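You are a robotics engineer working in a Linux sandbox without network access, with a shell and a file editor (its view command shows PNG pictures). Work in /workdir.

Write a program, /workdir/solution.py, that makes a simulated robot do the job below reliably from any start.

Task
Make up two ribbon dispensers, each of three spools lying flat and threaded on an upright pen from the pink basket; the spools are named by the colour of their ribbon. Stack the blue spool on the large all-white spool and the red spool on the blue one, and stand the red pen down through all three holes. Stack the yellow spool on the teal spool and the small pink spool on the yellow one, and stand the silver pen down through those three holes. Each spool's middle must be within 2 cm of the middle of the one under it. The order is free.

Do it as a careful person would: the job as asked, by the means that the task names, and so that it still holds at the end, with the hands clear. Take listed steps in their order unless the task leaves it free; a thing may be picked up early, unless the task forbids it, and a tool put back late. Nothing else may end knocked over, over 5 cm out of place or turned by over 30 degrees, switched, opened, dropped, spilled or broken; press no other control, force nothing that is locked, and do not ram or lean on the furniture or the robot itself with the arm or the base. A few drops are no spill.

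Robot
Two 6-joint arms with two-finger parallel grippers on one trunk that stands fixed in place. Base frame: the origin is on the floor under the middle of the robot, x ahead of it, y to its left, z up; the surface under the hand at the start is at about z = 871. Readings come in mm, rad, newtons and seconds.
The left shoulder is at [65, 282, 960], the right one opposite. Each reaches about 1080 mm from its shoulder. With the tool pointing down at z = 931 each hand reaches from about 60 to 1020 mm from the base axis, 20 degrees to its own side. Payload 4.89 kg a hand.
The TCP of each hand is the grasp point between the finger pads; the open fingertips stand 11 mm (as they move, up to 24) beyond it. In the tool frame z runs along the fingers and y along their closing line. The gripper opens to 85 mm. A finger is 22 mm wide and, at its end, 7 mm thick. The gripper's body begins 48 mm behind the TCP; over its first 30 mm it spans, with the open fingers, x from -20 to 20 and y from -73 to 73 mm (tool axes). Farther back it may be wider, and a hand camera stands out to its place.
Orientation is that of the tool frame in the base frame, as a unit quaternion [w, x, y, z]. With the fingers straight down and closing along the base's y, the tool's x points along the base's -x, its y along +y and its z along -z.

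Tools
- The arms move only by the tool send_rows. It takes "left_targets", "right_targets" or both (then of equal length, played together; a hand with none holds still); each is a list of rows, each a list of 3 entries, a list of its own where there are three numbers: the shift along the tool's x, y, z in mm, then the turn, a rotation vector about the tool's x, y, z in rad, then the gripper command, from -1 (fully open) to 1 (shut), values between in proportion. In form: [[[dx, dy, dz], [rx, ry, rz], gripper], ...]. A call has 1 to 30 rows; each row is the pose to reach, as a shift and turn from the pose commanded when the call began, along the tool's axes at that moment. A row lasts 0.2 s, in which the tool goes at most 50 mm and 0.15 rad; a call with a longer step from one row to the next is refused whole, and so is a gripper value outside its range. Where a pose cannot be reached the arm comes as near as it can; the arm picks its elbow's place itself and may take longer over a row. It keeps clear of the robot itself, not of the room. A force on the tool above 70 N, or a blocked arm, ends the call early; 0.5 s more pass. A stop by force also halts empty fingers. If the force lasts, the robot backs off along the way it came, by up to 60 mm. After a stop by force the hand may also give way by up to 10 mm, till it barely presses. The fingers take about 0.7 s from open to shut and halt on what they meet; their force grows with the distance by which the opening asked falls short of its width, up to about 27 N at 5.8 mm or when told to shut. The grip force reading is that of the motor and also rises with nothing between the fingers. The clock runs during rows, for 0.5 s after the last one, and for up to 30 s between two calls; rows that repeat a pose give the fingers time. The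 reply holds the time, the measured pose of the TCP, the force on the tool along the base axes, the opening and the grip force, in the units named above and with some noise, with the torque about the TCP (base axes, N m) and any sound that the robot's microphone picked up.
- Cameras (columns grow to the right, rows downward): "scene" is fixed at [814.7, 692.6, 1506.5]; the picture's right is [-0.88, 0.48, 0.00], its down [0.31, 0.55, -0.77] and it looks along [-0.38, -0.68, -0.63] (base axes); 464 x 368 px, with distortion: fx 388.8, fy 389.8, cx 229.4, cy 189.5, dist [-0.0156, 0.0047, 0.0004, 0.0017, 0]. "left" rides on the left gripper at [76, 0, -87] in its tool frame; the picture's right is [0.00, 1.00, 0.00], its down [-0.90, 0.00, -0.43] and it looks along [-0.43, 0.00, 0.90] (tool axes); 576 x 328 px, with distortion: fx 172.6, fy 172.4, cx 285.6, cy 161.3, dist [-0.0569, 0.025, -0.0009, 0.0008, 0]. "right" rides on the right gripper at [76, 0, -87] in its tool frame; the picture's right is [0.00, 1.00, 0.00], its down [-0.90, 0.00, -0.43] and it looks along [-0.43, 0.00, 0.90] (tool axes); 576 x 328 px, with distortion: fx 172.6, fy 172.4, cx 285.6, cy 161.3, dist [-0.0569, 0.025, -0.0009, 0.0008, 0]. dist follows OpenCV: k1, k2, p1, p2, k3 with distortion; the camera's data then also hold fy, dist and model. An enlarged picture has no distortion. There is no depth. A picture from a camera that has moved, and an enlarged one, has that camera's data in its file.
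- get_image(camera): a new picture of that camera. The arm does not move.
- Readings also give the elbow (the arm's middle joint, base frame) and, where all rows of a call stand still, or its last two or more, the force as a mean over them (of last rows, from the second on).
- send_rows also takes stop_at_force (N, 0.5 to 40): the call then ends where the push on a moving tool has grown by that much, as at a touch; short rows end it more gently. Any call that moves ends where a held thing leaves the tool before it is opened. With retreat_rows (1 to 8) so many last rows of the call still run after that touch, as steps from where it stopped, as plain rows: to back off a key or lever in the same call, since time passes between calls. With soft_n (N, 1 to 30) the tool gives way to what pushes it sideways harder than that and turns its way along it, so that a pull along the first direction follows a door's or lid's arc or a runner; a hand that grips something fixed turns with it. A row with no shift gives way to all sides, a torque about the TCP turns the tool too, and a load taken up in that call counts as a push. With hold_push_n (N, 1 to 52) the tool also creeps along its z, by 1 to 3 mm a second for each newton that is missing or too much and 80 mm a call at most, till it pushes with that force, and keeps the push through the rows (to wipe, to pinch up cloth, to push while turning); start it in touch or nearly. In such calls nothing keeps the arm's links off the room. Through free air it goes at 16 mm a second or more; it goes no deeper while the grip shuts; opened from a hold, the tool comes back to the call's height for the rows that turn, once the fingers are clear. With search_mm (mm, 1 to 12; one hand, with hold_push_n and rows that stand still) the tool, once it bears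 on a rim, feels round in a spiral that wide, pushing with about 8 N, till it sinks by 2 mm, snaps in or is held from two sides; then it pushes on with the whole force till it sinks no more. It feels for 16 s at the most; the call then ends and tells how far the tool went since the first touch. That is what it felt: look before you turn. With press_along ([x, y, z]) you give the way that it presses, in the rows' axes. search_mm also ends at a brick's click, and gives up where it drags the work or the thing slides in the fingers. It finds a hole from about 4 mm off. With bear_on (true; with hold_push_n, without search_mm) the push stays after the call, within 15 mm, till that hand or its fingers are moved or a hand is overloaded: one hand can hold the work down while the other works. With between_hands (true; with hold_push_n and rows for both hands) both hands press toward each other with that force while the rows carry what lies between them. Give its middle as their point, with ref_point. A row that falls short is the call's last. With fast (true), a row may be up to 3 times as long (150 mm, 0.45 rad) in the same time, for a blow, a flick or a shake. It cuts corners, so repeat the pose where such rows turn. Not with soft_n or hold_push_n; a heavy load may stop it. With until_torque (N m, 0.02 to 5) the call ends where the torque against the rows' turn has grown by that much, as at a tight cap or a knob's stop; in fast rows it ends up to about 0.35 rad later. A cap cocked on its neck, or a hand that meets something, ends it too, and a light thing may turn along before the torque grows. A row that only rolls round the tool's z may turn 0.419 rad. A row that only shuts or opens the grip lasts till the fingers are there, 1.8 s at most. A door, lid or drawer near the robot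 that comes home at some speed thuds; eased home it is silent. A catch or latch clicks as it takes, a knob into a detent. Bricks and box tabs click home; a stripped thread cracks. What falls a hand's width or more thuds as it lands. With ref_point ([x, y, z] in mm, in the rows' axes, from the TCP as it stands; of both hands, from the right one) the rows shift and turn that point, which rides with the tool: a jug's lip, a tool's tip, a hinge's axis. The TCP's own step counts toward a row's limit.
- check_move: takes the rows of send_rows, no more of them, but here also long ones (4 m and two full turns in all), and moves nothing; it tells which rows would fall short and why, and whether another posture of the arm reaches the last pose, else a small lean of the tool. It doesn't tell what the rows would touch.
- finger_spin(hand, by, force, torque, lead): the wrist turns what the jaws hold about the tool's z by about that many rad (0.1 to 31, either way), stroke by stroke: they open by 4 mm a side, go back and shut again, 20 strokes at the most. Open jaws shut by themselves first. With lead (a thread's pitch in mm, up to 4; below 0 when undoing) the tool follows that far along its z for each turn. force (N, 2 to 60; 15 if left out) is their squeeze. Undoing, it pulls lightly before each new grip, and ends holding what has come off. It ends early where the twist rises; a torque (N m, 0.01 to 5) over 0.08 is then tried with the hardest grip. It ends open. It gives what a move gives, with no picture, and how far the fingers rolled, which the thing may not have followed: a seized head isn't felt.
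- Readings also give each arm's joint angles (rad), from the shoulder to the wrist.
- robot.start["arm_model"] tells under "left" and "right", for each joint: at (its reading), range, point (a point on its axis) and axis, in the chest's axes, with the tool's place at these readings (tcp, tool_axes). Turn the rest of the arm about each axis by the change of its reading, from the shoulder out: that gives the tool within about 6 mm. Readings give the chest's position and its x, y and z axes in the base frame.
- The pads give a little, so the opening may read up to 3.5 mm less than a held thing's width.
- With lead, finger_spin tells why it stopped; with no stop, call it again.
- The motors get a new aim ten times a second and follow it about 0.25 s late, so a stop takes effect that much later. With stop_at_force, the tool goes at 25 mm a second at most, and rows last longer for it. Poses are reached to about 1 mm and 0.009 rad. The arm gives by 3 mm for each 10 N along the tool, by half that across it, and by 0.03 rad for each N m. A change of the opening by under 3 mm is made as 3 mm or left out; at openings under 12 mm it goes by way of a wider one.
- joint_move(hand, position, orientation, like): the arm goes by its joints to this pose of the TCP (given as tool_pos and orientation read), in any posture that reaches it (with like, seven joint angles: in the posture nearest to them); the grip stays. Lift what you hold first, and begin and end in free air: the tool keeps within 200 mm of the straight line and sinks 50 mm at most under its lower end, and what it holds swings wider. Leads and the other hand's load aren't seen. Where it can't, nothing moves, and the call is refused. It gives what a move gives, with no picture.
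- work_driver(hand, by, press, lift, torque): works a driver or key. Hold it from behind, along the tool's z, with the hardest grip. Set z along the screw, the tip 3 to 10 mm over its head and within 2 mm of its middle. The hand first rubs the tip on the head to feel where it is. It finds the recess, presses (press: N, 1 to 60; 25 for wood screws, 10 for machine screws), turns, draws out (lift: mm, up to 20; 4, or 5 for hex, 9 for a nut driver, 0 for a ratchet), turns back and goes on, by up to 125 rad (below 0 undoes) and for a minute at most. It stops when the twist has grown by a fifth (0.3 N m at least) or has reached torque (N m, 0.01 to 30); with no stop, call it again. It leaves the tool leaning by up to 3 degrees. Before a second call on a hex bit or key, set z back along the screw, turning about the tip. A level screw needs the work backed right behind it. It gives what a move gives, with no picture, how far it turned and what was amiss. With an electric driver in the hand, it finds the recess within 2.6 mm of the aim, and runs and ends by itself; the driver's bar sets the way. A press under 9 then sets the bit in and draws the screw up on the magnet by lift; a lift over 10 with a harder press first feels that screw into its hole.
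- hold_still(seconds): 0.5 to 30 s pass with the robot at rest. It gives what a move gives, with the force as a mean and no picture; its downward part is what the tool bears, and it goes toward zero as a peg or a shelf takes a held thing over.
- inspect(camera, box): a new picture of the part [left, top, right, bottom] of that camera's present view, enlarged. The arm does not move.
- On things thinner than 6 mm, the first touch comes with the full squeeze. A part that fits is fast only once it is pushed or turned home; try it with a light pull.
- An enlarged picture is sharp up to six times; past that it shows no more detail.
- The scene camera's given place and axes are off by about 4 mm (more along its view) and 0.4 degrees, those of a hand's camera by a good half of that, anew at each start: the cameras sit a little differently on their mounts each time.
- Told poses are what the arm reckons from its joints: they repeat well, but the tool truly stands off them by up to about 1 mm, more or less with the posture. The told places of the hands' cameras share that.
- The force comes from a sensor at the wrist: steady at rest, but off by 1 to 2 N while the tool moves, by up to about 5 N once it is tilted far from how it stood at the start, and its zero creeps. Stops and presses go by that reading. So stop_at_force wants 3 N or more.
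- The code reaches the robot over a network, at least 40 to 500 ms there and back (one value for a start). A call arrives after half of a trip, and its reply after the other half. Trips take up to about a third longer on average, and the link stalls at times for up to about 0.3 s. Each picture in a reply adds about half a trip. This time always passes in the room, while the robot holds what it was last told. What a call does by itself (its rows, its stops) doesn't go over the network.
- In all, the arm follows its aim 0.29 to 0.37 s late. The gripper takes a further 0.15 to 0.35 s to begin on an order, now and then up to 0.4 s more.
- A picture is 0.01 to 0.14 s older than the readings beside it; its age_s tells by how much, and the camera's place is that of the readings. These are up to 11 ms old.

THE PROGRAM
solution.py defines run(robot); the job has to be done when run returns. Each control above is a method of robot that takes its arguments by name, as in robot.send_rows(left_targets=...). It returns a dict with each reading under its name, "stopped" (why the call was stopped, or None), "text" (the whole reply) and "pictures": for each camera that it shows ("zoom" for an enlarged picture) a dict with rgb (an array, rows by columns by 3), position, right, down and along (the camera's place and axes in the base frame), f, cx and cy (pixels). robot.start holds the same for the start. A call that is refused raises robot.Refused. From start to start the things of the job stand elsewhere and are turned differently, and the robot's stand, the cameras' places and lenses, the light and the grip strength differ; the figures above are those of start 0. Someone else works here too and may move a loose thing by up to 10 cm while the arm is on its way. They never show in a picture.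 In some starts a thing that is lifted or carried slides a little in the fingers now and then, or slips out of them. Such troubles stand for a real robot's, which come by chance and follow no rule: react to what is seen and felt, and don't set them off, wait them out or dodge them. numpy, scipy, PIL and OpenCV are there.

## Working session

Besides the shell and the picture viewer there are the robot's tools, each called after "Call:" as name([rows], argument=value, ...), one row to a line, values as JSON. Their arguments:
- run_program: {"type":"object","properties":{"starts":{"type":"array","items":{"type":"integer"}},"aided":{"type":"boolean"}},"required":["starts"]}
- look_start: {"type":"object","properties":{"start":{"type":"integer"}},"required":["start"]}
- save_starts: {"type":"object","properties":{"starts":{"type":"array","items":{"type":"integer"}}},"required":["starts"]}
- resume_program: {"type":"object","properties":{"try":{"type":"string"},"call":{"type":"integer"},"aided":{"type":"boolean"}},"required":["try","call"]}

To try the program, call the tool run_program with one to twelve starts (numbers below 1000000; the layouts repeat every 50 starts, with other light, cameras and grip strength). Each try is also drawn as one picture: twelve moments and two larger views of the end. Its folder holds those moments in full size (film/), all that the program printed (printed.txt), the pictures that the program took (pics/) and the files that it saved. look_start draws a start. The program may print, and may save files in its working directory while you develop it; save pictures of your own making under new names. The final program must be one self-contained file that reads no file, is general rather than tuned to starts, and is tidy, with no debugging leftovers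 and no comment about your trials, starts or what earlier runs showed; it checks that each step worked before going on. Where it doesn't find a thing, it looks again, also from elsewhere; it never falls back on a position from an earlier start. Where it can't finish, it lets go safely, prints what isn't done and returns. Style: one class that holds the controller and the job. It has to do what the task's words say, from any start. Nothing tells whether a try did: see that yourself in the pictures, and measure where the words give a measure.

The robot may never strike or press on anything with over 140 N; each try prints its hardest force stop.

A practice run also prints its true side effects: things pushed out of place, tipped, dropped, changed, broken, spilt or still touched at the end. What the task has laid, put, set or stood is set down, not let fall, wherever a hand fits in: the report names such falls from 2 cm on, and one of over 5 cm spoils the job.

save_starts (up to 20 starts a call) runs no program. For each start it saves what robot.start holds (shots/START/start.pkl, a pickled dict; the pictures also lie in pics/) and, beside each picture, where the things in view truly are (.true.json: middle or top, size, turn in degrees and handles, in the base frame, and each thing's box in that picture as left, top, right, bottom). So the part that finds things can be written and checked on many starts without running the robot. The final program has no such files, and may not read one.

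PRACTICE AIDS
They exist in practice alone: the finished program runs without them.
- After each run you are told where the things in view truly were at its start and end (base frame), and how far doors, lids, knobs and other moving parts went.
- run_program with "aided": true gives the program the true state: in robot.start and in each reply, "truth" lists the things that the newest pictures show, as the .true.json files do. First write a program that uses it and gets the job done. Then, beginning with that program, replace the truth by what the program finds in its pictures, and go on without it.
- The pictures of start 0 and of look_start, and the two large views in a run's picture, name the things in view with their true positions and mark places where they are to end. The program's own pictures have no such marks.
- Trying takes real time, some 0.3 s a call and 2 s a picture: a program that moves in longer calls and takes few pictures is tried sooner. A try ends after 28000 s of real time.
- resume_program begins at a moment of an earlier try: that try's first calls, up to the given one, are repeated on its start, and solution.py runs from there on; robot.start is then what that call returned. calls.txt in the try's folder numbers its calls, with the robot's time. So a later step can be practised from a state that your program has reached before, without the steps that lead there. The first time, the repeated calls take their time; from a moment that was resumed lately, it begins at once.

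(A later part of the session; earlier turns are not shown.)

Call:
run_program(starts=[13,14,15,16,17,18,19,20,21,22,23,24], aided=true)

```text
start 13: the program ran to its end; ended at 414 s after 187 calls; force stops 0; side effects: none; picture: runs/011_start13/film.png
truly, at the start (base frame, mm): ribbon spool middle [817.0, 284.0, 881.0], turned 83.0 degrees; ribbon spool middle [674.0, 218.0, 896.0], turned 5.0 degrees; ribbon spool middle [595.0, 325.0, 878.0], turned -7.0 degrees; ribbon spool middle [718.0, 320.0, 881.0], turned -165.0 degrees; ribbon spool middle [820.0, 160.0, 893.0], turned -90.0 degrees; ribbon spool middle [548.0, 121.0, 883.0], turned -159.0 degrees; pen middle [731.0, -346.0, 952.0], turned -98.0 degrees; pen middle [732.0, -282.0, 947.0], turned -91.0 degrees; glue stick cap middle [622.0, -280.0, 967.0], turned -90.0 degrees; key middle [679.0, 52.0, 876.0], turned -50.0 degrees; glue stick middle [622.0, -280.0, 915.0], turned -90.0 degrees; wristwatch middle [598.0, -139.0, 877.0], turned -82.0 degrees; wired bead ring middle [719.0, 101.0, 877.0], turned -70.0 degrees; lipstick case middle [628.0, -193.0, 882.0], turned -96.0 degrees; key middle [661.0, 2.0, 876.0], turned -70.0 degrees; wired bead ring middle [626.0, -35.0, 877.0], turned -90.0 degrees
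truly, at the end (base frame, mm): ribbon spool middle [674.0, 219.0, 931.0], turned 83.0 degrees; ribbon spool middle [674.0, 218.0, 896.0], turned 5.0 degrees; ribbon spool middle [673.0, 220.0, 948.0], turned -9.0 degrees; ribbon spool middle [819.0, 160.0, 926.0], turned -165.0 degrees; ribbon spool middle [820.0, 160.0, 893.0], turned -90.0 degrees; ribbon spool middle [819.0, 159.0, 948.0], turned -158.0 degrees; pen middle [819.0, 160.0, 956.0], turned -81.0 degrees; pen middle [696.0, -273.0, 941.0], turned -100.0 degrees; glue stick cap middle [622.0, -280.0, 967.0], turned -90.0 degrees; bag of foam balls middle [650.0, -513.0, 1162.0], turned -90.0 degrees; pattern packet middle [660.0, -492.0, 1111.0], turned -76.0 degrees; magazine middle [641.0, -517.0, 1105.0], turned -88.0 degrees; magazine middle [641.0, -519.0, 1099.0], turned -94.0 degrees; magazine middle [641.0, -527.0, 1091.0], turned -94.0 degrees; book middle [637.0, -527.0, 1069.0], turned -90.0 degrees; magazine middle [646.0, -507.0, 1048.0], turned -94.0 degrees
Stopped: the red pen would not lean towards the left hand
Not done: the dispenser of the white, blue, red spools and the red pen.
end calls 187 pics 56 sim 414 standing ['silver pen'] {'transfer': 4, 'locate': 0, 'lean_over': 6, 'sight_pen': 1, 'pick_up_pen': 0}

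start 14: the program ran to its end; ended at 412 s after 179 calls; force stops 0; side effects: none; picture: runs/011_start14/film.png
truly, at the start (base frame, mm): ribbon spool middle [848.0, 321.0, 881.0], turned -83.0 degrees; ribbon spool middle [730.0, 190.0, 896.0], turned -90.0 degrees; ribbon spool middle [660.0, 302.0, 878.0], turned 71.0 degrees; ribbon spool middle [756.0, 276.0, 881.0], turned -179.0 degrees; ribbon spool middle [870.0, 160.0, 893.0], turned -90.0 degrees; ribbon spool middle [652.0, 140.0, 883.0], turned 177.0 degrees; pen middle [781.0, -346.0, 952.0], turned -98.0 degrees; pen middle [782.0, -282.0, 947.0], turned -91.0 degrees; glue stick cap middle [672.0, -280.0, 967.0], turned -90.0 degrees; glue stick middle [672.0, -280.0, 915.0], turned -90.0 degrees; key middle [729.0, 52.0, 876.0], turned -50.0 degrees; wristwatch middle [648.0, -139.0, 877.0], turned -82.0 degrees; lipstick case middle [678.0, -193.0, 882.0], turned -96.0 degrees; wired bead ring middle [769.0, 101.0, 877.0], turned -70.0 degrees; key middle [711.0, 2.0, 876.0], turned -70.0 degrees; bag of foam balls middle [700.0, -513.0, 1162.0], turned -90.0 degrees
truly, at the end (base frame, mm): ribbon spool middle [731.0, 190.0, 931.0], turned -82.0 degrees; ribbon spool middle [730.0, 190.0, 896.0], turned -90.0 degrees; ribbon spool middle [731.0, 189.0, 948.0], turned 71.0 degrees; ribbon spool middle [871.0, 160.0, 926.0], turned -178.0 degrees; ribbon spool middle [870.0, 160.0, 893.0], turned -90.0 degrees; ribbon spool middle [872.0, 161.0, 948.0], turned 176.0 degrees; pen middle [871.0, 161.0, 956.0], turned -72.0 degrees; pen middle [729.0, 190.0, 946.0], turned -68.0 degrees; glue stick cap middle [672.0, -280.0, 967.0], turned -90.0 degrees; bag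 of foam balls middle [700.0, -513.0, 1162.0], turned -90.0 degrees; pattern packet middle [710.0, -492.0, 1111.0], turned -76.0 degrees; magazine middle [691.0, -517.0, 1105.0], turned -88.0 degrees; magazine middle [691.0, -519.0, 1099.0], turned -94.0 degrees; magazine middle [691.0, -527.0, 1091.0], turned -94.0 degrees; book middle [687.0, -527.0, 1069.0], turned -90.0 degrees; magazine middle [695.0, -507.0, 1048.0], turned -94.0 degrees
end calls 179 pics 52 sim 412 standing ['silver pen', 'red pen'] {'transfer': 4, 'locate': 0, 'lean_over': 2, 'sight_pen': 3, 'pick_up_pen': 0}

start 15: the program ran to its end; ended at 365 s after 175 calls; force stops 0; side effects: none; picture: runs/011_start15/film.png
truly, at the start (base frame, mm): ribbon spool middle [820.0, 322.0, 881.0], turned 92.0 degrees; ribbon spool middle [711.0, 194.0, 896.0], turned 99.0 degrees; ribbon spool middle [594.0, 301.0, 878.0], turned -21.0 degrees; ribbon spool middle [703.0, 331.0, 881.0], turned -162.0 degrees; ribbon spool middle [841.0, 140.0, 893.0], turned 91.0 degrees; ribbon spool middle [543.0, 112.0, 883.0], turned 146.0 degrees; pen middle [731.0, -346.0, 952.0], turned -98.0 degrees; pen middle [732.0, -282.0, 947.0], turned -91.0 degrees; glue stick cap middle [622.0, -280.0, 967.0], turned -90.0 degrees; glue stick middle [622.0, -280.0, 915.0], turned -90.0 degrees; lipstick case middle [628.0, -193.0, 882.0], turned -96.0 degrees; wristwatch middle [598.0, -139.0, 877.0], turned -82.0 degrees; clasp box middle [737.0, -80.0, 928.0], turned -75.0 degrees; pattern packet middle [660.0, -492.0, 1111.0], turned -76.0 degrees; pink pen basket middle [695.0, -290.0, 900.0], turned -92.0 degrees; button jar lid middle [838.0, -285.0, 1050.0], turned -90.0 degrees
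truly, at the end (base frame, mm): ribbon spool middle [712.0, 193.0, 931.0], turned 93.0 degrees; ribbon spool middle [711.0, 194.0, 896.0], turned 99.0 degrees; ribbon spool middle [713.0, 193.0, 948.0], turned -20.0 degrees; ribbon spool middle [842.0, 139.0, 926.0], turned -162.0 degrees; ribbon spool middle [841.0, 140.0, 893.0], turned 91.0 degrees; ribbon spool middle [844.0, 139.0, 948.0], turned 146.0 degrees; pen middle [844.0, 139.0, 956.0], turned -79.0 degrees; pen middle [714.0, 194.0, 946.0], turned -68.0 degrees; glue stick cap middle [622.0, -280.0, 967.0], turned -90.0 degrees; bag of foam balls middle [650.0, -513.0, 1162.0], turned -90.0 degrees; pattern packet middle [660.0, -492.0, 1111.0], turned -76.0 degrees; magazine middle [641.0, -517.0, 1105.0], turned -88.0 degrees; magazine middle [641.0, -519.0, 1099.0], turned -94.0 degrees; magazine middle [641.0, -527.0, 1091.0], turned -94.0 degrees; book middle [637.0, -527.0, 1069.0], turned -90.0 degrees; magazine middle [646.0, -507.0, 1048.0], turned -94.0 degrees
end calls 175 pics 50 sim 365 standing ['silver pen', 'red pen'] {'transfer': 4, 'locate': 0, 'lean_over': 2, 'sight_pen': 2, 'pick_up_pen': 0}

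start 16: the program ran to its end; ended at 367 s after 175 calls; force stops 0; side effects: none; picture: runs/011_start16/film.png
truly, at the start (base frame, mm): ribbon spool middle [741.0, 312.0, 881.0], turned 33.0 degrees; ribbon spool middle [630.0, 190.0, 896.0], turned -90.0 degrees; ribbon spool middle [514.0, 321.0, 878.0], turned 31.0 degrees; ribbon spool middle [622.0, 300.0, 881.0], turned 178.0 degrees; ribbon spool middle [770.0, 160.0, 893.0], turned -90.0 degrees; ribbon spool middle [522.0, 102.0, 883.0], turned -100.0 degrees; pen middle [681.0, -346.0, 952.0], turned -98.0 degrees; pen middle [682.0, -282.0, 947.0], turned -91.0 degrees; glue stick cap middle [572.0, -280.0, 967.0], turned -90.0 degrees; key middle [629.0, 52.0, 876.0], turned -50.0 degrees; wired bead ring middle [669.0, 101.0, 877.0], turned -70.0 degrees; key middle [611.0, 2.0, 876.0], turned -70.0 degrees; wristwatch middle [548.0, -139.0, 877.0], turned -82.0 degrees; glue stick middle [572.0, -280.0, 915.0], turned -90.0 degrees; lipstick case middle [578.0, -193.0, 882.0], turned -96.0 degrees; key middle [723.0, 58.0, 876.0], turned 10.0 degrees
truly, at the end (base frame, mm): ribbon spool middle [630.0, 191.0, 931.0], turned 32.0 degrees; ribbon spool middle [630.0, 190.0, 896.0], turned -90.0 degrees; ribbon spool middle [630.0, 192.0, 948.0], turned 30.0 degrees; ribbon spool middle [770.0, 161.0, 926.0], turned 177.0 degrees; ribbon spool middle [770.0, 160.0, 893.0], turned -90.0 degrees; ribbon spool middle [770.0, 160.0, 948.0], turned -101.0 degrees; pen middle [770.0, 160.0, 956.0], turned -78.0 degrees; pen middle [630.0, 192.0, 946.0], turned -80.0 degrees; bag of foam balls middle [600.0, -513.0, 1162.0], turned -90.0 degrees; glue stick cap middle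 [572.0, -280.0, 967.0], turned -90.0 degrees; pattern packet middle [610.0, -492.0, 1111.0], turned -76.0 degrees; magazine middle [591.0, -517.0, 1105.0], turned -88.0 degrees; magazine middle [591.0, -519.0, 1099.0], turned -94.0 degrees; magazine middle [591.0, -527.0, 1091.0], turned -94.0 degrees; book middle [587.0, -527.0, 1069.0], turned -90.0 degrees; magazine middle [596.0, -507.0, 1048.0], turned -94.0 degrees
end calls 175 pics 50 sim 366 standing ['silver pen', 'red pen'] {'transfer': 4, 'locate': 0, 'lean_over': 2, 'sight_pen': 2, 'pick_up_pen': 0}

start 17: the program ran to its end; ended at 414 s after 186 calls; force stops 0; side effects: none; picture: runs/011_start17/film.png
truly, at the start (base frame, mm): ribbon spool middle [840.0, 323.0, 881.0], turned 115.0 degrees; ribbon spool middle [730.0, 240.0, 896.0], turned -90.0 degrees; ribbon spool middle [639.0, 347.0, 878.0], turned -120.0 degrees; ribbon spool middle [740.0, 350.0, 881.0], turned -90.0 degrees; ribbon spool middle [870.0, 210.0, 893.0], turned -90.0 degrees; ribbon spool middle [582.0, 161.0, 883.0], turned -92.0 degrees; pen middle [781.0, -296.0, 952.0], turned -98.0 degrees; pen middle [782.0, -232.0, 947.0], turned -91.0 degrees; glue stick cap middle [672.0, -230.0, 967.0], turned -90.0 degrees; glue stick middle [672.0, -230.0, 915.0], turned -90.0 degrees; wristwatch middle [648.0, -89.0, 877.0], turned -82.0 degrees; lipstick case middle [678.0, -143.0, 882.0], turned -96.0 degrees; pattern packet middle [710.0, -442.0, 1111.0], turned -76.0 degrees; bag of foam balls middle [700.0, -463.0, 1162.0], turned -90.0 degrees; wired bead ring middle [676.0, 15.0, 877.0], turned -90.0 degrees; magazine middle [691.0, -467.0, 1105.0], turned -88.0 degrees
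truly, at the end (base frame, mm): ribbon spool middle [731.0, 240.0, 931.0], turned 115.0 degrees; ribbon spool middle [730.0, 240.0, 896.0], turned -90.0 degrees; ribbon spool middle [732.0, 240.0, 948.0], turned -119.0 degrees; ribbon spool middle [869.0, 210.0, 926.0], turned -90.0 degrees; ribbon spool middle [870.0, 210.0, 893.0], turned -90.0 degrees; ribbon spool middle [869.0, 209.0, 948.0], turned -92.0 degrees; pen middle [869.0, 209.0, 956.0], turned -75.0 degrees; pen middle [733.0, 241.0, 946.0], turned -81.0 degrees; bag of foam balls middle [700.0, -463.0, 1162.0], turned -90.0 degrees; magazine middle [691.0, -467.0, 1105.0], turned -88.0 degrees; pattern packet middle [710.0, -442.0, 1111.0], turned -76.0 degrees; magazine middle [691.0, -469.0, 1099.0], turned -94.0 degrees; magazine middle [691.0, -477.0, 1091.0], turned -94.0 degrees; book middle [687.0, -477.0, 1069.0], turned -90.0 degrees; glue stick cap middle [672.0, -230.0, 967.0], turned -90.0 degrees; magazine middle [695.0, -457.0, 1048.0], turned -94.0 degrees
end calls 186 pics 54 sim 414 standing ['silver pen', 'red pen'] {'transfer': 4, 'locate': 0, 'lean_over': 3, 'sight_pen': 2, 'pick_up_pen': 0}

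start 18: the program ran to its end; ended at 384 s after 183 calls; force stops 0; side effects: none; picture: runs/011_start18/film.png
truly, at the start (base frame, mm): ribbon spool middle [773.0, 332.0, 881.0], turned -90.0 degrees; ribbon spool middle [647.0, 243.0, 896.0], turned -9.0 degrees; ribbon spool middle [516.0, 359.0, 878.0], turned 36.0 degrees; ribbon spool middle [638.0, 334.0, 881.0], turned 84.0 degrees; ribbon spool middle [796.0, 201.0, 893.0], turned -81.0 degrees; ribbon spool middle [531.0, 124.0, 883.0], turned -154.0 degrees; pen middle [681.0, -296.0, 952.0], turned -98.0 degrees; pen middle [682.0, -232.0, 947.0], turned -91.0 degrees; glue stick cap middle [572.0, -230.0, 967.0], turned -90.0 degrees; glue stick middle [572.0, -230.0, 915.0], turned -90.0 degrees; pattern packet middle [610.0, -442.0, 1111.0], turned -76.0 degrees; bag of foam balls middle [600.0, -463.0, 1162.0], turned -90.0 degrees; button jar lid middle [788.0, -235.0, 1050.0], turned -90.0 degrees; lipstick case middle [578.0, -143.0, 882.0], turned -96.0 degrees; magazine middle [591.0, -467.0, 1105.0], turned -88.0 degrees; magazine middle [591.0, -469.0, 1099.0], turned -94.0 degrees
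truly, at the end (base frame, mm): ribbon spool middle [647.0, 243.0, 931.0], turned -90.0 degrees; ribbon spool middle [647.0, 243.0, 896.0], turned -9.0 degrees; ribbon spool middle [648.0, 243.0, 948.0], turned 32.0 degrees; ribbon spool middle [796.0, 201.0, 926.0], turned 85.0 degrees; ribbon spool middle [796.0, 201.0, 893.0], turned -81.0 degrees; ribbon spool middle [797.0, 201.0, 948.0], turned -154.0 degrees; pen middle [796.0, 200.0, 956.0], turned -79.0 degrees; pen middle [682.0, -232.0, 947.0], turned -91.0 degrees; bag of foam balls middle [600.0, -463.0, 1162.0], turned -90.0 degrees; pattern packet middle [610.0, -442.0, 1111.0], turned -76.0 degrees; magazine middle [591.0, -467.0, 1105.0], turned -88.0 degrees; magazine middle [591.0, -469.0, 1099.0], turned -94.0 degrees; magazine middle [591.0, -477.0, 1091.0], turned -94.0 degrees; book middle [587.0, -477.0, 1069.0], turned -90.0 degrees; magazine middle [595.0, -457.0, 1048.0], turned -94.0 degrees; glue stick cap middle [572.0, -230.0, 967.0], turned -90.0 degrees
Stopped: the red pen would not lean towards the left hand
Not done: the dispenser of the white, blue, red spools and the red pen.
end calls 183 pics 56 sim 384 standing ['silver pen'] {'transfer': 4, 'locate': 0, 'lean_over': 6, 'sight_pen': 1, 'pick_up_pen': 0}

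start 19: the program ran to its end; ended at 421 s after 197 calls; force stops 0; side effects: none; picture: runs/011_start19/film.png
truly, at the start (base frame, mm): ribbon spool middle [760.0, 290.0, 881.0], turned -90.0 degrees; ribbon spool middle [644.0, 192.0, 896.0], turned 165.0 degrees; ribbon spool middle [520.0, 280.0, 878.0], turned -90.0 degrees; ribbon spool middle [639.0, 323.0, 881.0], turned -52.0 degrees; ribbon spool middle [795.0, 133.0, 893.0], turned 178.0 degrees; ribbon spool middle [534.0, 127.0, 883.0], turned -162.0 degrees; pen middle [681.0, -346.0, 952.0], turned -98.0 degrees; pen middle [682.0, -282.0, 947.0], turned -91.0 degrees; glue stick cap middle [572.0, -280.0, 967.0], turned -90.0 degrees; glue stick middle [572.0, -280.0, 915.0], turned -90.0 degrees; pattern packet middle [610.0, -492.0, 1111.0], turned -76.0 degrees; bag of foam balls middle [600.0, -513.0, 1162.0], turned -90.0 degrees; button jar lid middle [788.0, -285.0, 1050.0], turned -90.0 degrees; magazine middle [591.0, -517.0, 1105.0], turned -88.0 degrees; magazine middle [591.0, -519.0, 1099.0], turned -94.0 degrees; lipstick case middle [578.0, -193.0, 882.0], turned -96.0 degrees
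truly, at the end (base frame, mm): ribbon spool middle [644.0, 192.0, 931.0], turned -89.0 degrees; ribbon spool middle [644.0, 192.0, 896.0], turned 166.0 degrees; ribbon spool middle [645.0, 193.0, 948.0], turned -89.0 degrees; ribbon spool middle [795.0, 134.0, 926.0], turned -51.0 degrees; ribbon spool middle [795.0, 133.0, 893.0], turned 178.0 degrees; ribbon spool middle [794.0, 133.0, 948.0], turned -161.0 degrees; pen middle [795.0, 132.0, 956.0], turned -66.0 degrees; pen middle [644.0, 193.0, 946.0], turned -81.0 degrees; bag of foam balls middle [600.0, -513.0, 1162.0], turned -90.0 degrees; glue stick cap middle [572.0, -280.0, 967.0], turned -90.0 degrees; pattern packet middle [610.0, -492.0, 1111.0], turned -76.0 degrees; magazine middle [591.0, -517.0, 1105.0], turned -88.0 degrees; magazine middle [591.0, -519.0, 1099.0], turned -94.0 degrees; magazine middle [591.0, -527.0, 1091.0], turned -94.0 degrees; book middle [587.0, -527.0, 1069.0], turned -90.0 degrees; magazine middle [595.0, -507.0, 1048.0], turned -94.0 degrees
end calls 197 pics 58 sim 421 standing ['silver pen', 'red pen'] {'transfer': 4, 'locate': 0, 'lean_over': 4, 'sight_pen': 2, 'pick_up_pen': 0}

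start 20: the program ran to its end; ended at 365 s after 175 calls; force stops 0; side effects: none; picture: runs/011_start20/film.png
truly, at the start (base frame, mm): ribbon spool middle [805.0, 313.0, 881.0], turned -176.0 degrees; ribbon spool middle [690.0, 205.0, 896.0], turned 105.0 degrees; ribbon spool middle [589.0, 326.0, 878.0], turned 4.0 degrees; ribbon spool middle [690.0, 300.0, 881.0], turned -90.0 degrees; ribbon spool middle [820.0, 160.0, 893.0], turned -90.0 degrees; ribbon spool middle [541.0, 173.0, 883.0], turned -68.0 degrees; pen middle [731.0, -346.0, 952.0], turned -98.0 degrees; pen middle [732.0, -282.0, 947.0], turned -91.0 degrees; glue stick cap middle [622.0, -280.0, 967.0], turned -90.0 degrees; wristwatch middle [598.0, -139.0, 877.0], turned -82.0 degrees; glue stick middle [622.0, -280.0, 915.0], turned -90.0 degrees; lipstick case middle [628.0, -193.0, 882.0], turned -96.0 degrees; wired bead ring middle [626.0, -35.0, 877.0], turned -90.0 degrees; clasp box middle [737.0, -80.0, 928.0], turned -75.0 degrees; key middle [661.0, 2.0, 876.0], turned -70.0 degrees; pin box middle [735.0, -78.0, 908.0], turned -40.0 degrees
truly, at the end (base frame, mm): ribbon spool middle [690.0, 205.0, 931.0], turned -177.0 degrees; ribbon spool middle [690.0, 205.0, 896.0], turned 105.0 degrees; ribbon spool middle [690.0, 206.0, 948.0], turned 3.0 degrees; ribbon spool middle [820.0, 160.0, 926.0], turned -89.0 degrees; ribbon spool middle [820.0, 160.0, 893.0], turned -90.0 degrees; ribbon spool middle [820.0, 159.0, 948.0], turned -68.0 degrees; pen middle [819.0, 159.0, 956.0], turned -67.0 degrees; pen middle [690.0, 206.0, 946.0], turned -80.0 degrees; glue stick cap middle [622.0, -280.0, 967.0], turned -90.0 degrees; bag of foam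 balls middle [650.0, -513.0, 1162.0], turned -90.0 degrees; pattern packet middle [660.0, -492.0, 1111.0], turned -76.0 degrees; magazine middle [641.0, -517.0, 1105.0], turned -88.0 degrees; magazine middle [641.0, -519.0, 1099.0], turned -94.0 degrees; magazine middle [641.0, -527.0, 1091.0], turned -94.0 degrees; book middle [637.0, -527.0, 1069.0], turned -90.0 degrees; magazine middle [646.0, -507.0, 1048.0], turned -94.0 degrees
end calls 175 pics 50 sim 364 standing ['silver pen', 'red pen'] {'transfer': 4, 'locate': 0, 'lean_over': 2, 'sight_pen': 2, 'pick_up_pen': 0}

start 21: the program ran to its end; ended at 392 s after 186 calls; force stops 0; side effects: none; picture: runs/011_start21/film.png
truly, at the start (base frame, mm): ribbon spool middle [860.0, 290.0, 881.0], turned -90.0 degrees; ribbon spool middle [730.0, 190.0, 896.0], turned -90.0 degrees; ribbon spool middle [616.0, 324.0, 878.0], turned -93.0 degrees; ribbon spool middle [761.0, 296.0, 881.0], turned 63.0 degrees; ribbon spool middle [870.0, 160.0, 893.0], turned -90.0 degrees; ribbon spool middle [617.0, 98.0, 883.0], turned -61.0 degrees; pen middle [781.0, -346.0, 952.0], turned -98.0 degrees; pen middle [782.0, -282.0, 947.0], turned -91.0 degrees; glue stick cap middle [672.0, -280.0, 967.0], turned -90.0 degrees; wristwatch middle [648.0, -139.0, 877.0], turned -82.0 degrees; glue stick middle [672.0, -280.0, 915.0], turned -90.0 degrees; lipstick case middle [678.0, -193.0, 882.0], turned -96.0 degrees; wired bead ring middle [676.0, -35.0, 877.0], turned -90.0 degrees; clasp box middle [787.0, -80.0, 928.0], turned -75.0 degrees; key middle [711.0, 2.0, 876.0], turned -70.0 degrees; pin box middle [785.0, -78.0, 908.0], turned -40.0 degrees
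truly, at the end (base frame, mm): ribbon spool middle [730.0, 190.0, 931.0], turned -91.0 degrees; ribbon spool middle [730.0, 190.0, 896.0], turned -90.0 degrees; ribbon spool middle [731.0, 190.0, 948.0], turned -92.0 degrees; ribbon spool middle [870.0, 160.0, 926.0], turned 64.0 degrees; ribbon spool middle [870.0, 160.0, 893.0], turned -90.0 degrees; ribbon spool middle [870.0, 160.0, 948.0], turned -61.0 degrees; pen middle [869.0, 159.0, 956.0], turned -66.0 degrees; pen middle [731.0, 190.0, 946.0], turned -69.0 degrees; glue stick cap middle [672.0, -280.0, 967.0], turned -90.0 degrees; bag of foam balls middle [700.0, -513.0, 1162.0], turned -90.0 degrees; pattern packet middle [710.0, -492.0, 1111.0], turned -76.0 degrees; magazine middle [691.0, -517.0, 1105.0], turned -88.0 degrees; magazine middle [691.0, -519.0, 1099.0], turned -94.0 degrees; magazine middle [691.0, -527.0, 1091.0], turned -94.0 degrees; book middle [687.0, -527.0, 1069.0], turned -90.0 degrees; magazine middle [696.0, -507.0, 1048.0], turned -94.0 degrees
end calls 186 pics 54 sim 392 standing ['silver pen', 'red pen'] {'transfer': 4, 'locate': 0, 'lean_over': 3, 'sight_pen': 2, 'pick_up_pen': 0}

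start 22: the program ran to its end; ended at 457 s after 183 calls; force stops 0; side effects: none; picture: runs/011_start22/film.png
truly, at the start (base frame, mm): ribbon spool middle [797.0, 267.0, 881.0], turned -124.0 degrees; ribbon spool middle [680.0, 190.0, 896.0], turned -90.0 degrees; ribbon spool middle [574.0, 240.0, 878.0], turned -28.0 degrees; ribbon spool middle [682.0, 307.0, 881.0], turned 100.0 degrees; ribbon spool middle [820.0, 160.0, 893.0], turned -90.0 degrees; ribbon spool middle [559.0, 83.0, 883.0], turned 174.0 degrees; pen middle [731.0, -346.0, 952.0], turned -98.0 degrees; pen middle [732.0, -282.0, 947.0], turned -91.0 degrees; glue stick cap middle [622.0, -280.0, 967.0], turned -90.0 degrees; wristwatch middle [598.0, -139.0, 877.0], turned -82.0 degrees; glue stick middle [622.0, -280.0, 915.0], turned -90.0 degrees; lipstick case middle [628.0, -193.0, 882.0], turned -96.0 degrees; wired bead ring middle [626.0, -35.0, 877.0], turned -90.0 degrees; key middle [679.0, 52.0, 876.0], turned -50.0 degrees; clasp box middle [736.0, -80.0, 928.0], turned -75.0 degrees; wired bead ring middle [719.0, 101.0, 877.0], turned -70.0 degrees
truly, at the end (base frame, mm): ribbon spool middle [681.0, 189.0, 931.0], turned -126.0 degrees; ribbon spool middle [680.0, 190.0, 896.0], turned -90.0 degrees; ribbon spool middle [682.0, 188.0, 948.0], turned -28.0 degrees; ribbon spool middle [821.0, 159.0, 926.0], turned 100.0 degrees; ribbon spool middle [820.0, 160.0, 893.0], turned -90.0 degrees; ribbon spool middle [822.0, 159.0, 948.0], turned 173.0 degrees; pen middle [821.0, 157.0, 956.0], turned -66.0 degrees; pen middle [681.0, 188.0, 946.0], turned -70.0 degrees; glue stick cap middle [622.0, -280.0, 967.0], turned -90.0 degrees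; bag of foam balls middle [650.0, -513.0, 1162.0], turned -90.0 degrees; pattern packet middle [660.0, -492.0, 1111.0], turned -76.0 degrees; magazine middle [641.0, -517.0, 1105.0], turned -88.0 degrees; magazine middle [641.0, -519.0, 1099.0], turned -94.0 degrees; magazine middle [641.0, -527.0, 1091.0], turned -94.0 degrees; book middle [637.0, -527.0, 1069.0], turned -90.0 degrees; magazine middle [645.0, -507.0, 1048.0], turned -94.0 degrees
end calls 183 pics 54 sim 457 standing ['silver pen', 'red pen'] {'transfer': 5, 'locate': 1, 'lean_over': 2, 'sight_pen': 2, 'pick_up_pen': 0}

start 23: the program ran to its end; ended at 371 s after 193 calls; force stops 0; side effects: none; picture: runs/011_start23/film.png
truly, at the start (base frame, mm): ribbon spool middle [760.0, 290.0, 881.0], turned -90.0 degrees; ribbon spool middle [647.0, 200.0, 896.0], turned -144.0 degrees; ribbon spool middle [523.0, 302.0, 878.0], turned 52.0 degrees; ribbon spool middle [641.0, 310.0, 881.0], turned -43.0 degrees; ribbon spool middle [770.0, 160.0, 893.0], turned -90.0 degrees; ribbon spool middle [522.0, 175.0, 883.0], turned -8.0 degrees; pen middle [681.0, -346.0, 952.0], turned -98.0 degrees; pen middle [682.0, -282.0, 947.0], turned -91.0 degrees; glue stick cap middle [572.0, -280.0, 967.0], turned -90.0 degrees; glue stick middle [572.0, -280.0, 915.0], turned -90.0 degrees; wristwatch middle [548.0, -139.0, 877.0], turned -82.0 degrees; pattern packet middle [610.0, -492.0, 1111.0], turned -76.0 degrees; bag of foam balls middle [600.0, -513.0, 1162.0], turned -90.0 degrees; lipstick case middle [578.0, -193.0, 882.0], turned -96.0 degrees; magazine middle [591.0, -517.0, 1105.0], turned -88.0 degrees; magazine middle [591.0, -519.0, 1099.0], turned -94.0 degrees
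truly, at the end (base frame, mm): ribbon spool middle [647.0, 200.0, 931.0], turned -90.0 degrees; ribbon spool middle [647.0, 200.0, 896.0], turned -144.0 degrees; ribbon spool middle [646.0, 200.0, 948.0], turned 53.0 degrees; ribbon spool middle [770.0, 160.0, 926.0], turned -40.0 degrees; ribbon spool middle [770.0, 160.0, 893.0], turned -90.0 degrees; ribbon spool middle [773.0, 160.0, 948.0], turned -10.0 degrees; pen middle [772.0, 161.0, 956.0], turned -76.0 degrees; pen middle [645.0, 201.0, 946.0], turned -46.0 degrees; bag of foam balls middle [600.0, -513.0, 1162.0], turned -90.0 degrees; glue stick cap middle [572.0, -280.0, 967.0], turned -90.0 degrees; pattern packet middle [610.0, -492.0, 1111.0], turned -76.0 degrees; magazine middle [591.0, -517.0, 1105.0], turned -88.0 degrees; magazine middle [591.0, -519.0, 1099.0], turned -94.0 degrees; magazine middle [591.0, -527.0, 1091.0], turned -94.0 degrees; book middle [587.0, -527.0, 1069.0], turned -90.0 degrees; magazine middle [596.0, -507.0, 1048.0], turned -94.0 degrees
#57 107.4 l [610.1, 142.7, 983.3] F [-0.4, 0.0, -0.2] w 24.8 rows 16  stopped in row 8 (left hand): the held thing left the tool; the commanded pose is now the measured one 
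end calls 193 pics 57 sim 371 standing ['silver pen', 'red pen'] {'transfer': 5, 'locate': 2, 'lean_over': 2, 'sight_pen': 2, 'pick_up_pen': 0}

start 24: the program ran to its end; ended at 367 s after 175 calls; force stops 0; side effects: none; picture: runs/011_start24/film.png
truly, at the start (base frame, mm): ribbon spool middle [803.0, 310.0, 881.0], turned -16.0 degrees; ribbon spool middle [680.0, 240.0, 896.0], turned -90.0 degrees; ribbon spool middle [594.0, 369.0, 878.0], turned 173.0 degrees; ribbon spool middle [694.0, 330.0, 881.0], turned 95.0 degrees; ribbon spool middle [820.0, 210.0, 893.0], turned -90.0 degrees; ribbon spool middle [599.0, 158.0, 883.0], turned 26.0 degrees; pen middle [731.0, -296.0, 952.0], turned -98.0 degrees; pen middle [732.0, -232.0, 947.0], turned -91.0 degrees; glue stick cap middle [622.0, -230.0, 967.0], turned -90.0 degrees; wristwatch middle [598.0, -89.0, 877.0], turned -82.0 degrees; glue stick middle [622.0, -230.0, 915.0], turned -90.0 degrees; lipstick case middle [628.0, -143.0, 882.0], turned -96.0 degrees; wired bead ring middle [626.0, 15.0, 877.0], turned -90.0 degrees; clasp box middle [737.0, -30.0, 928.0], turned -75.0 degrees; pin box middle [735.0, -28.0, 908.0], turned -40.0 degrees; key middle [661.0, 52.0, 876.0], turned -70.0 degrees
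truly, at the end (base frame, mm): ribbon spool middle [681.0, 241.0, 931.0], turned -16.0 degrees; ribbon spool middle [680.0, 240.0, 896.0], turned -90.0 degrees; ribbon spool middle [680.0, 242.0, 948.0], turned 172.0 degrees; ribbon spool middle [819.0, 211.0, 926.0], turned 96.0 degrees; ribbon spool middle [820.0, 210.0, 893.0], turned -90.0 degrees; ribbon spool middle [819.0, 210.0, 948.0], turned 26.0 degrees; pen middle [819.0, 209.0, 956.0], turned -67.0 degrees; pen middle [680.0, 242.0, 946.0], turned -68.0 degrees; bag of foam balls middle [650.0, -463.0, 1162.0], turned -90.0 degrees; pattern packet middle [660.0, -442.0, 1111.0], turned -76.0 degrees; magazine middle [641.0, -467.0, 1105.0], turned -88.0 degrees; magazine middle [641.0, -469.0, 1099.0], turned -94.0 degrees; magazine middle [641.0, -477.0, 1091.0], turned -94.0 degrees; book middle [637.0, -477.0, 1069.0], turned -90.0 degrees; glue stick cap middle [622.0, -230.0, 967.0], turned -90.0 degrees; magazine middle [645.0, -457.0, 1048.0], turned -94.0 degrees
end calls 175 pics 50 sim 367 standing ['silver pen', 'red pen'] {'transfer': 4, 'locate': 0, 'lean_over': 2, 'sight_pen': 2, 'pick_up_pen': 0}
```

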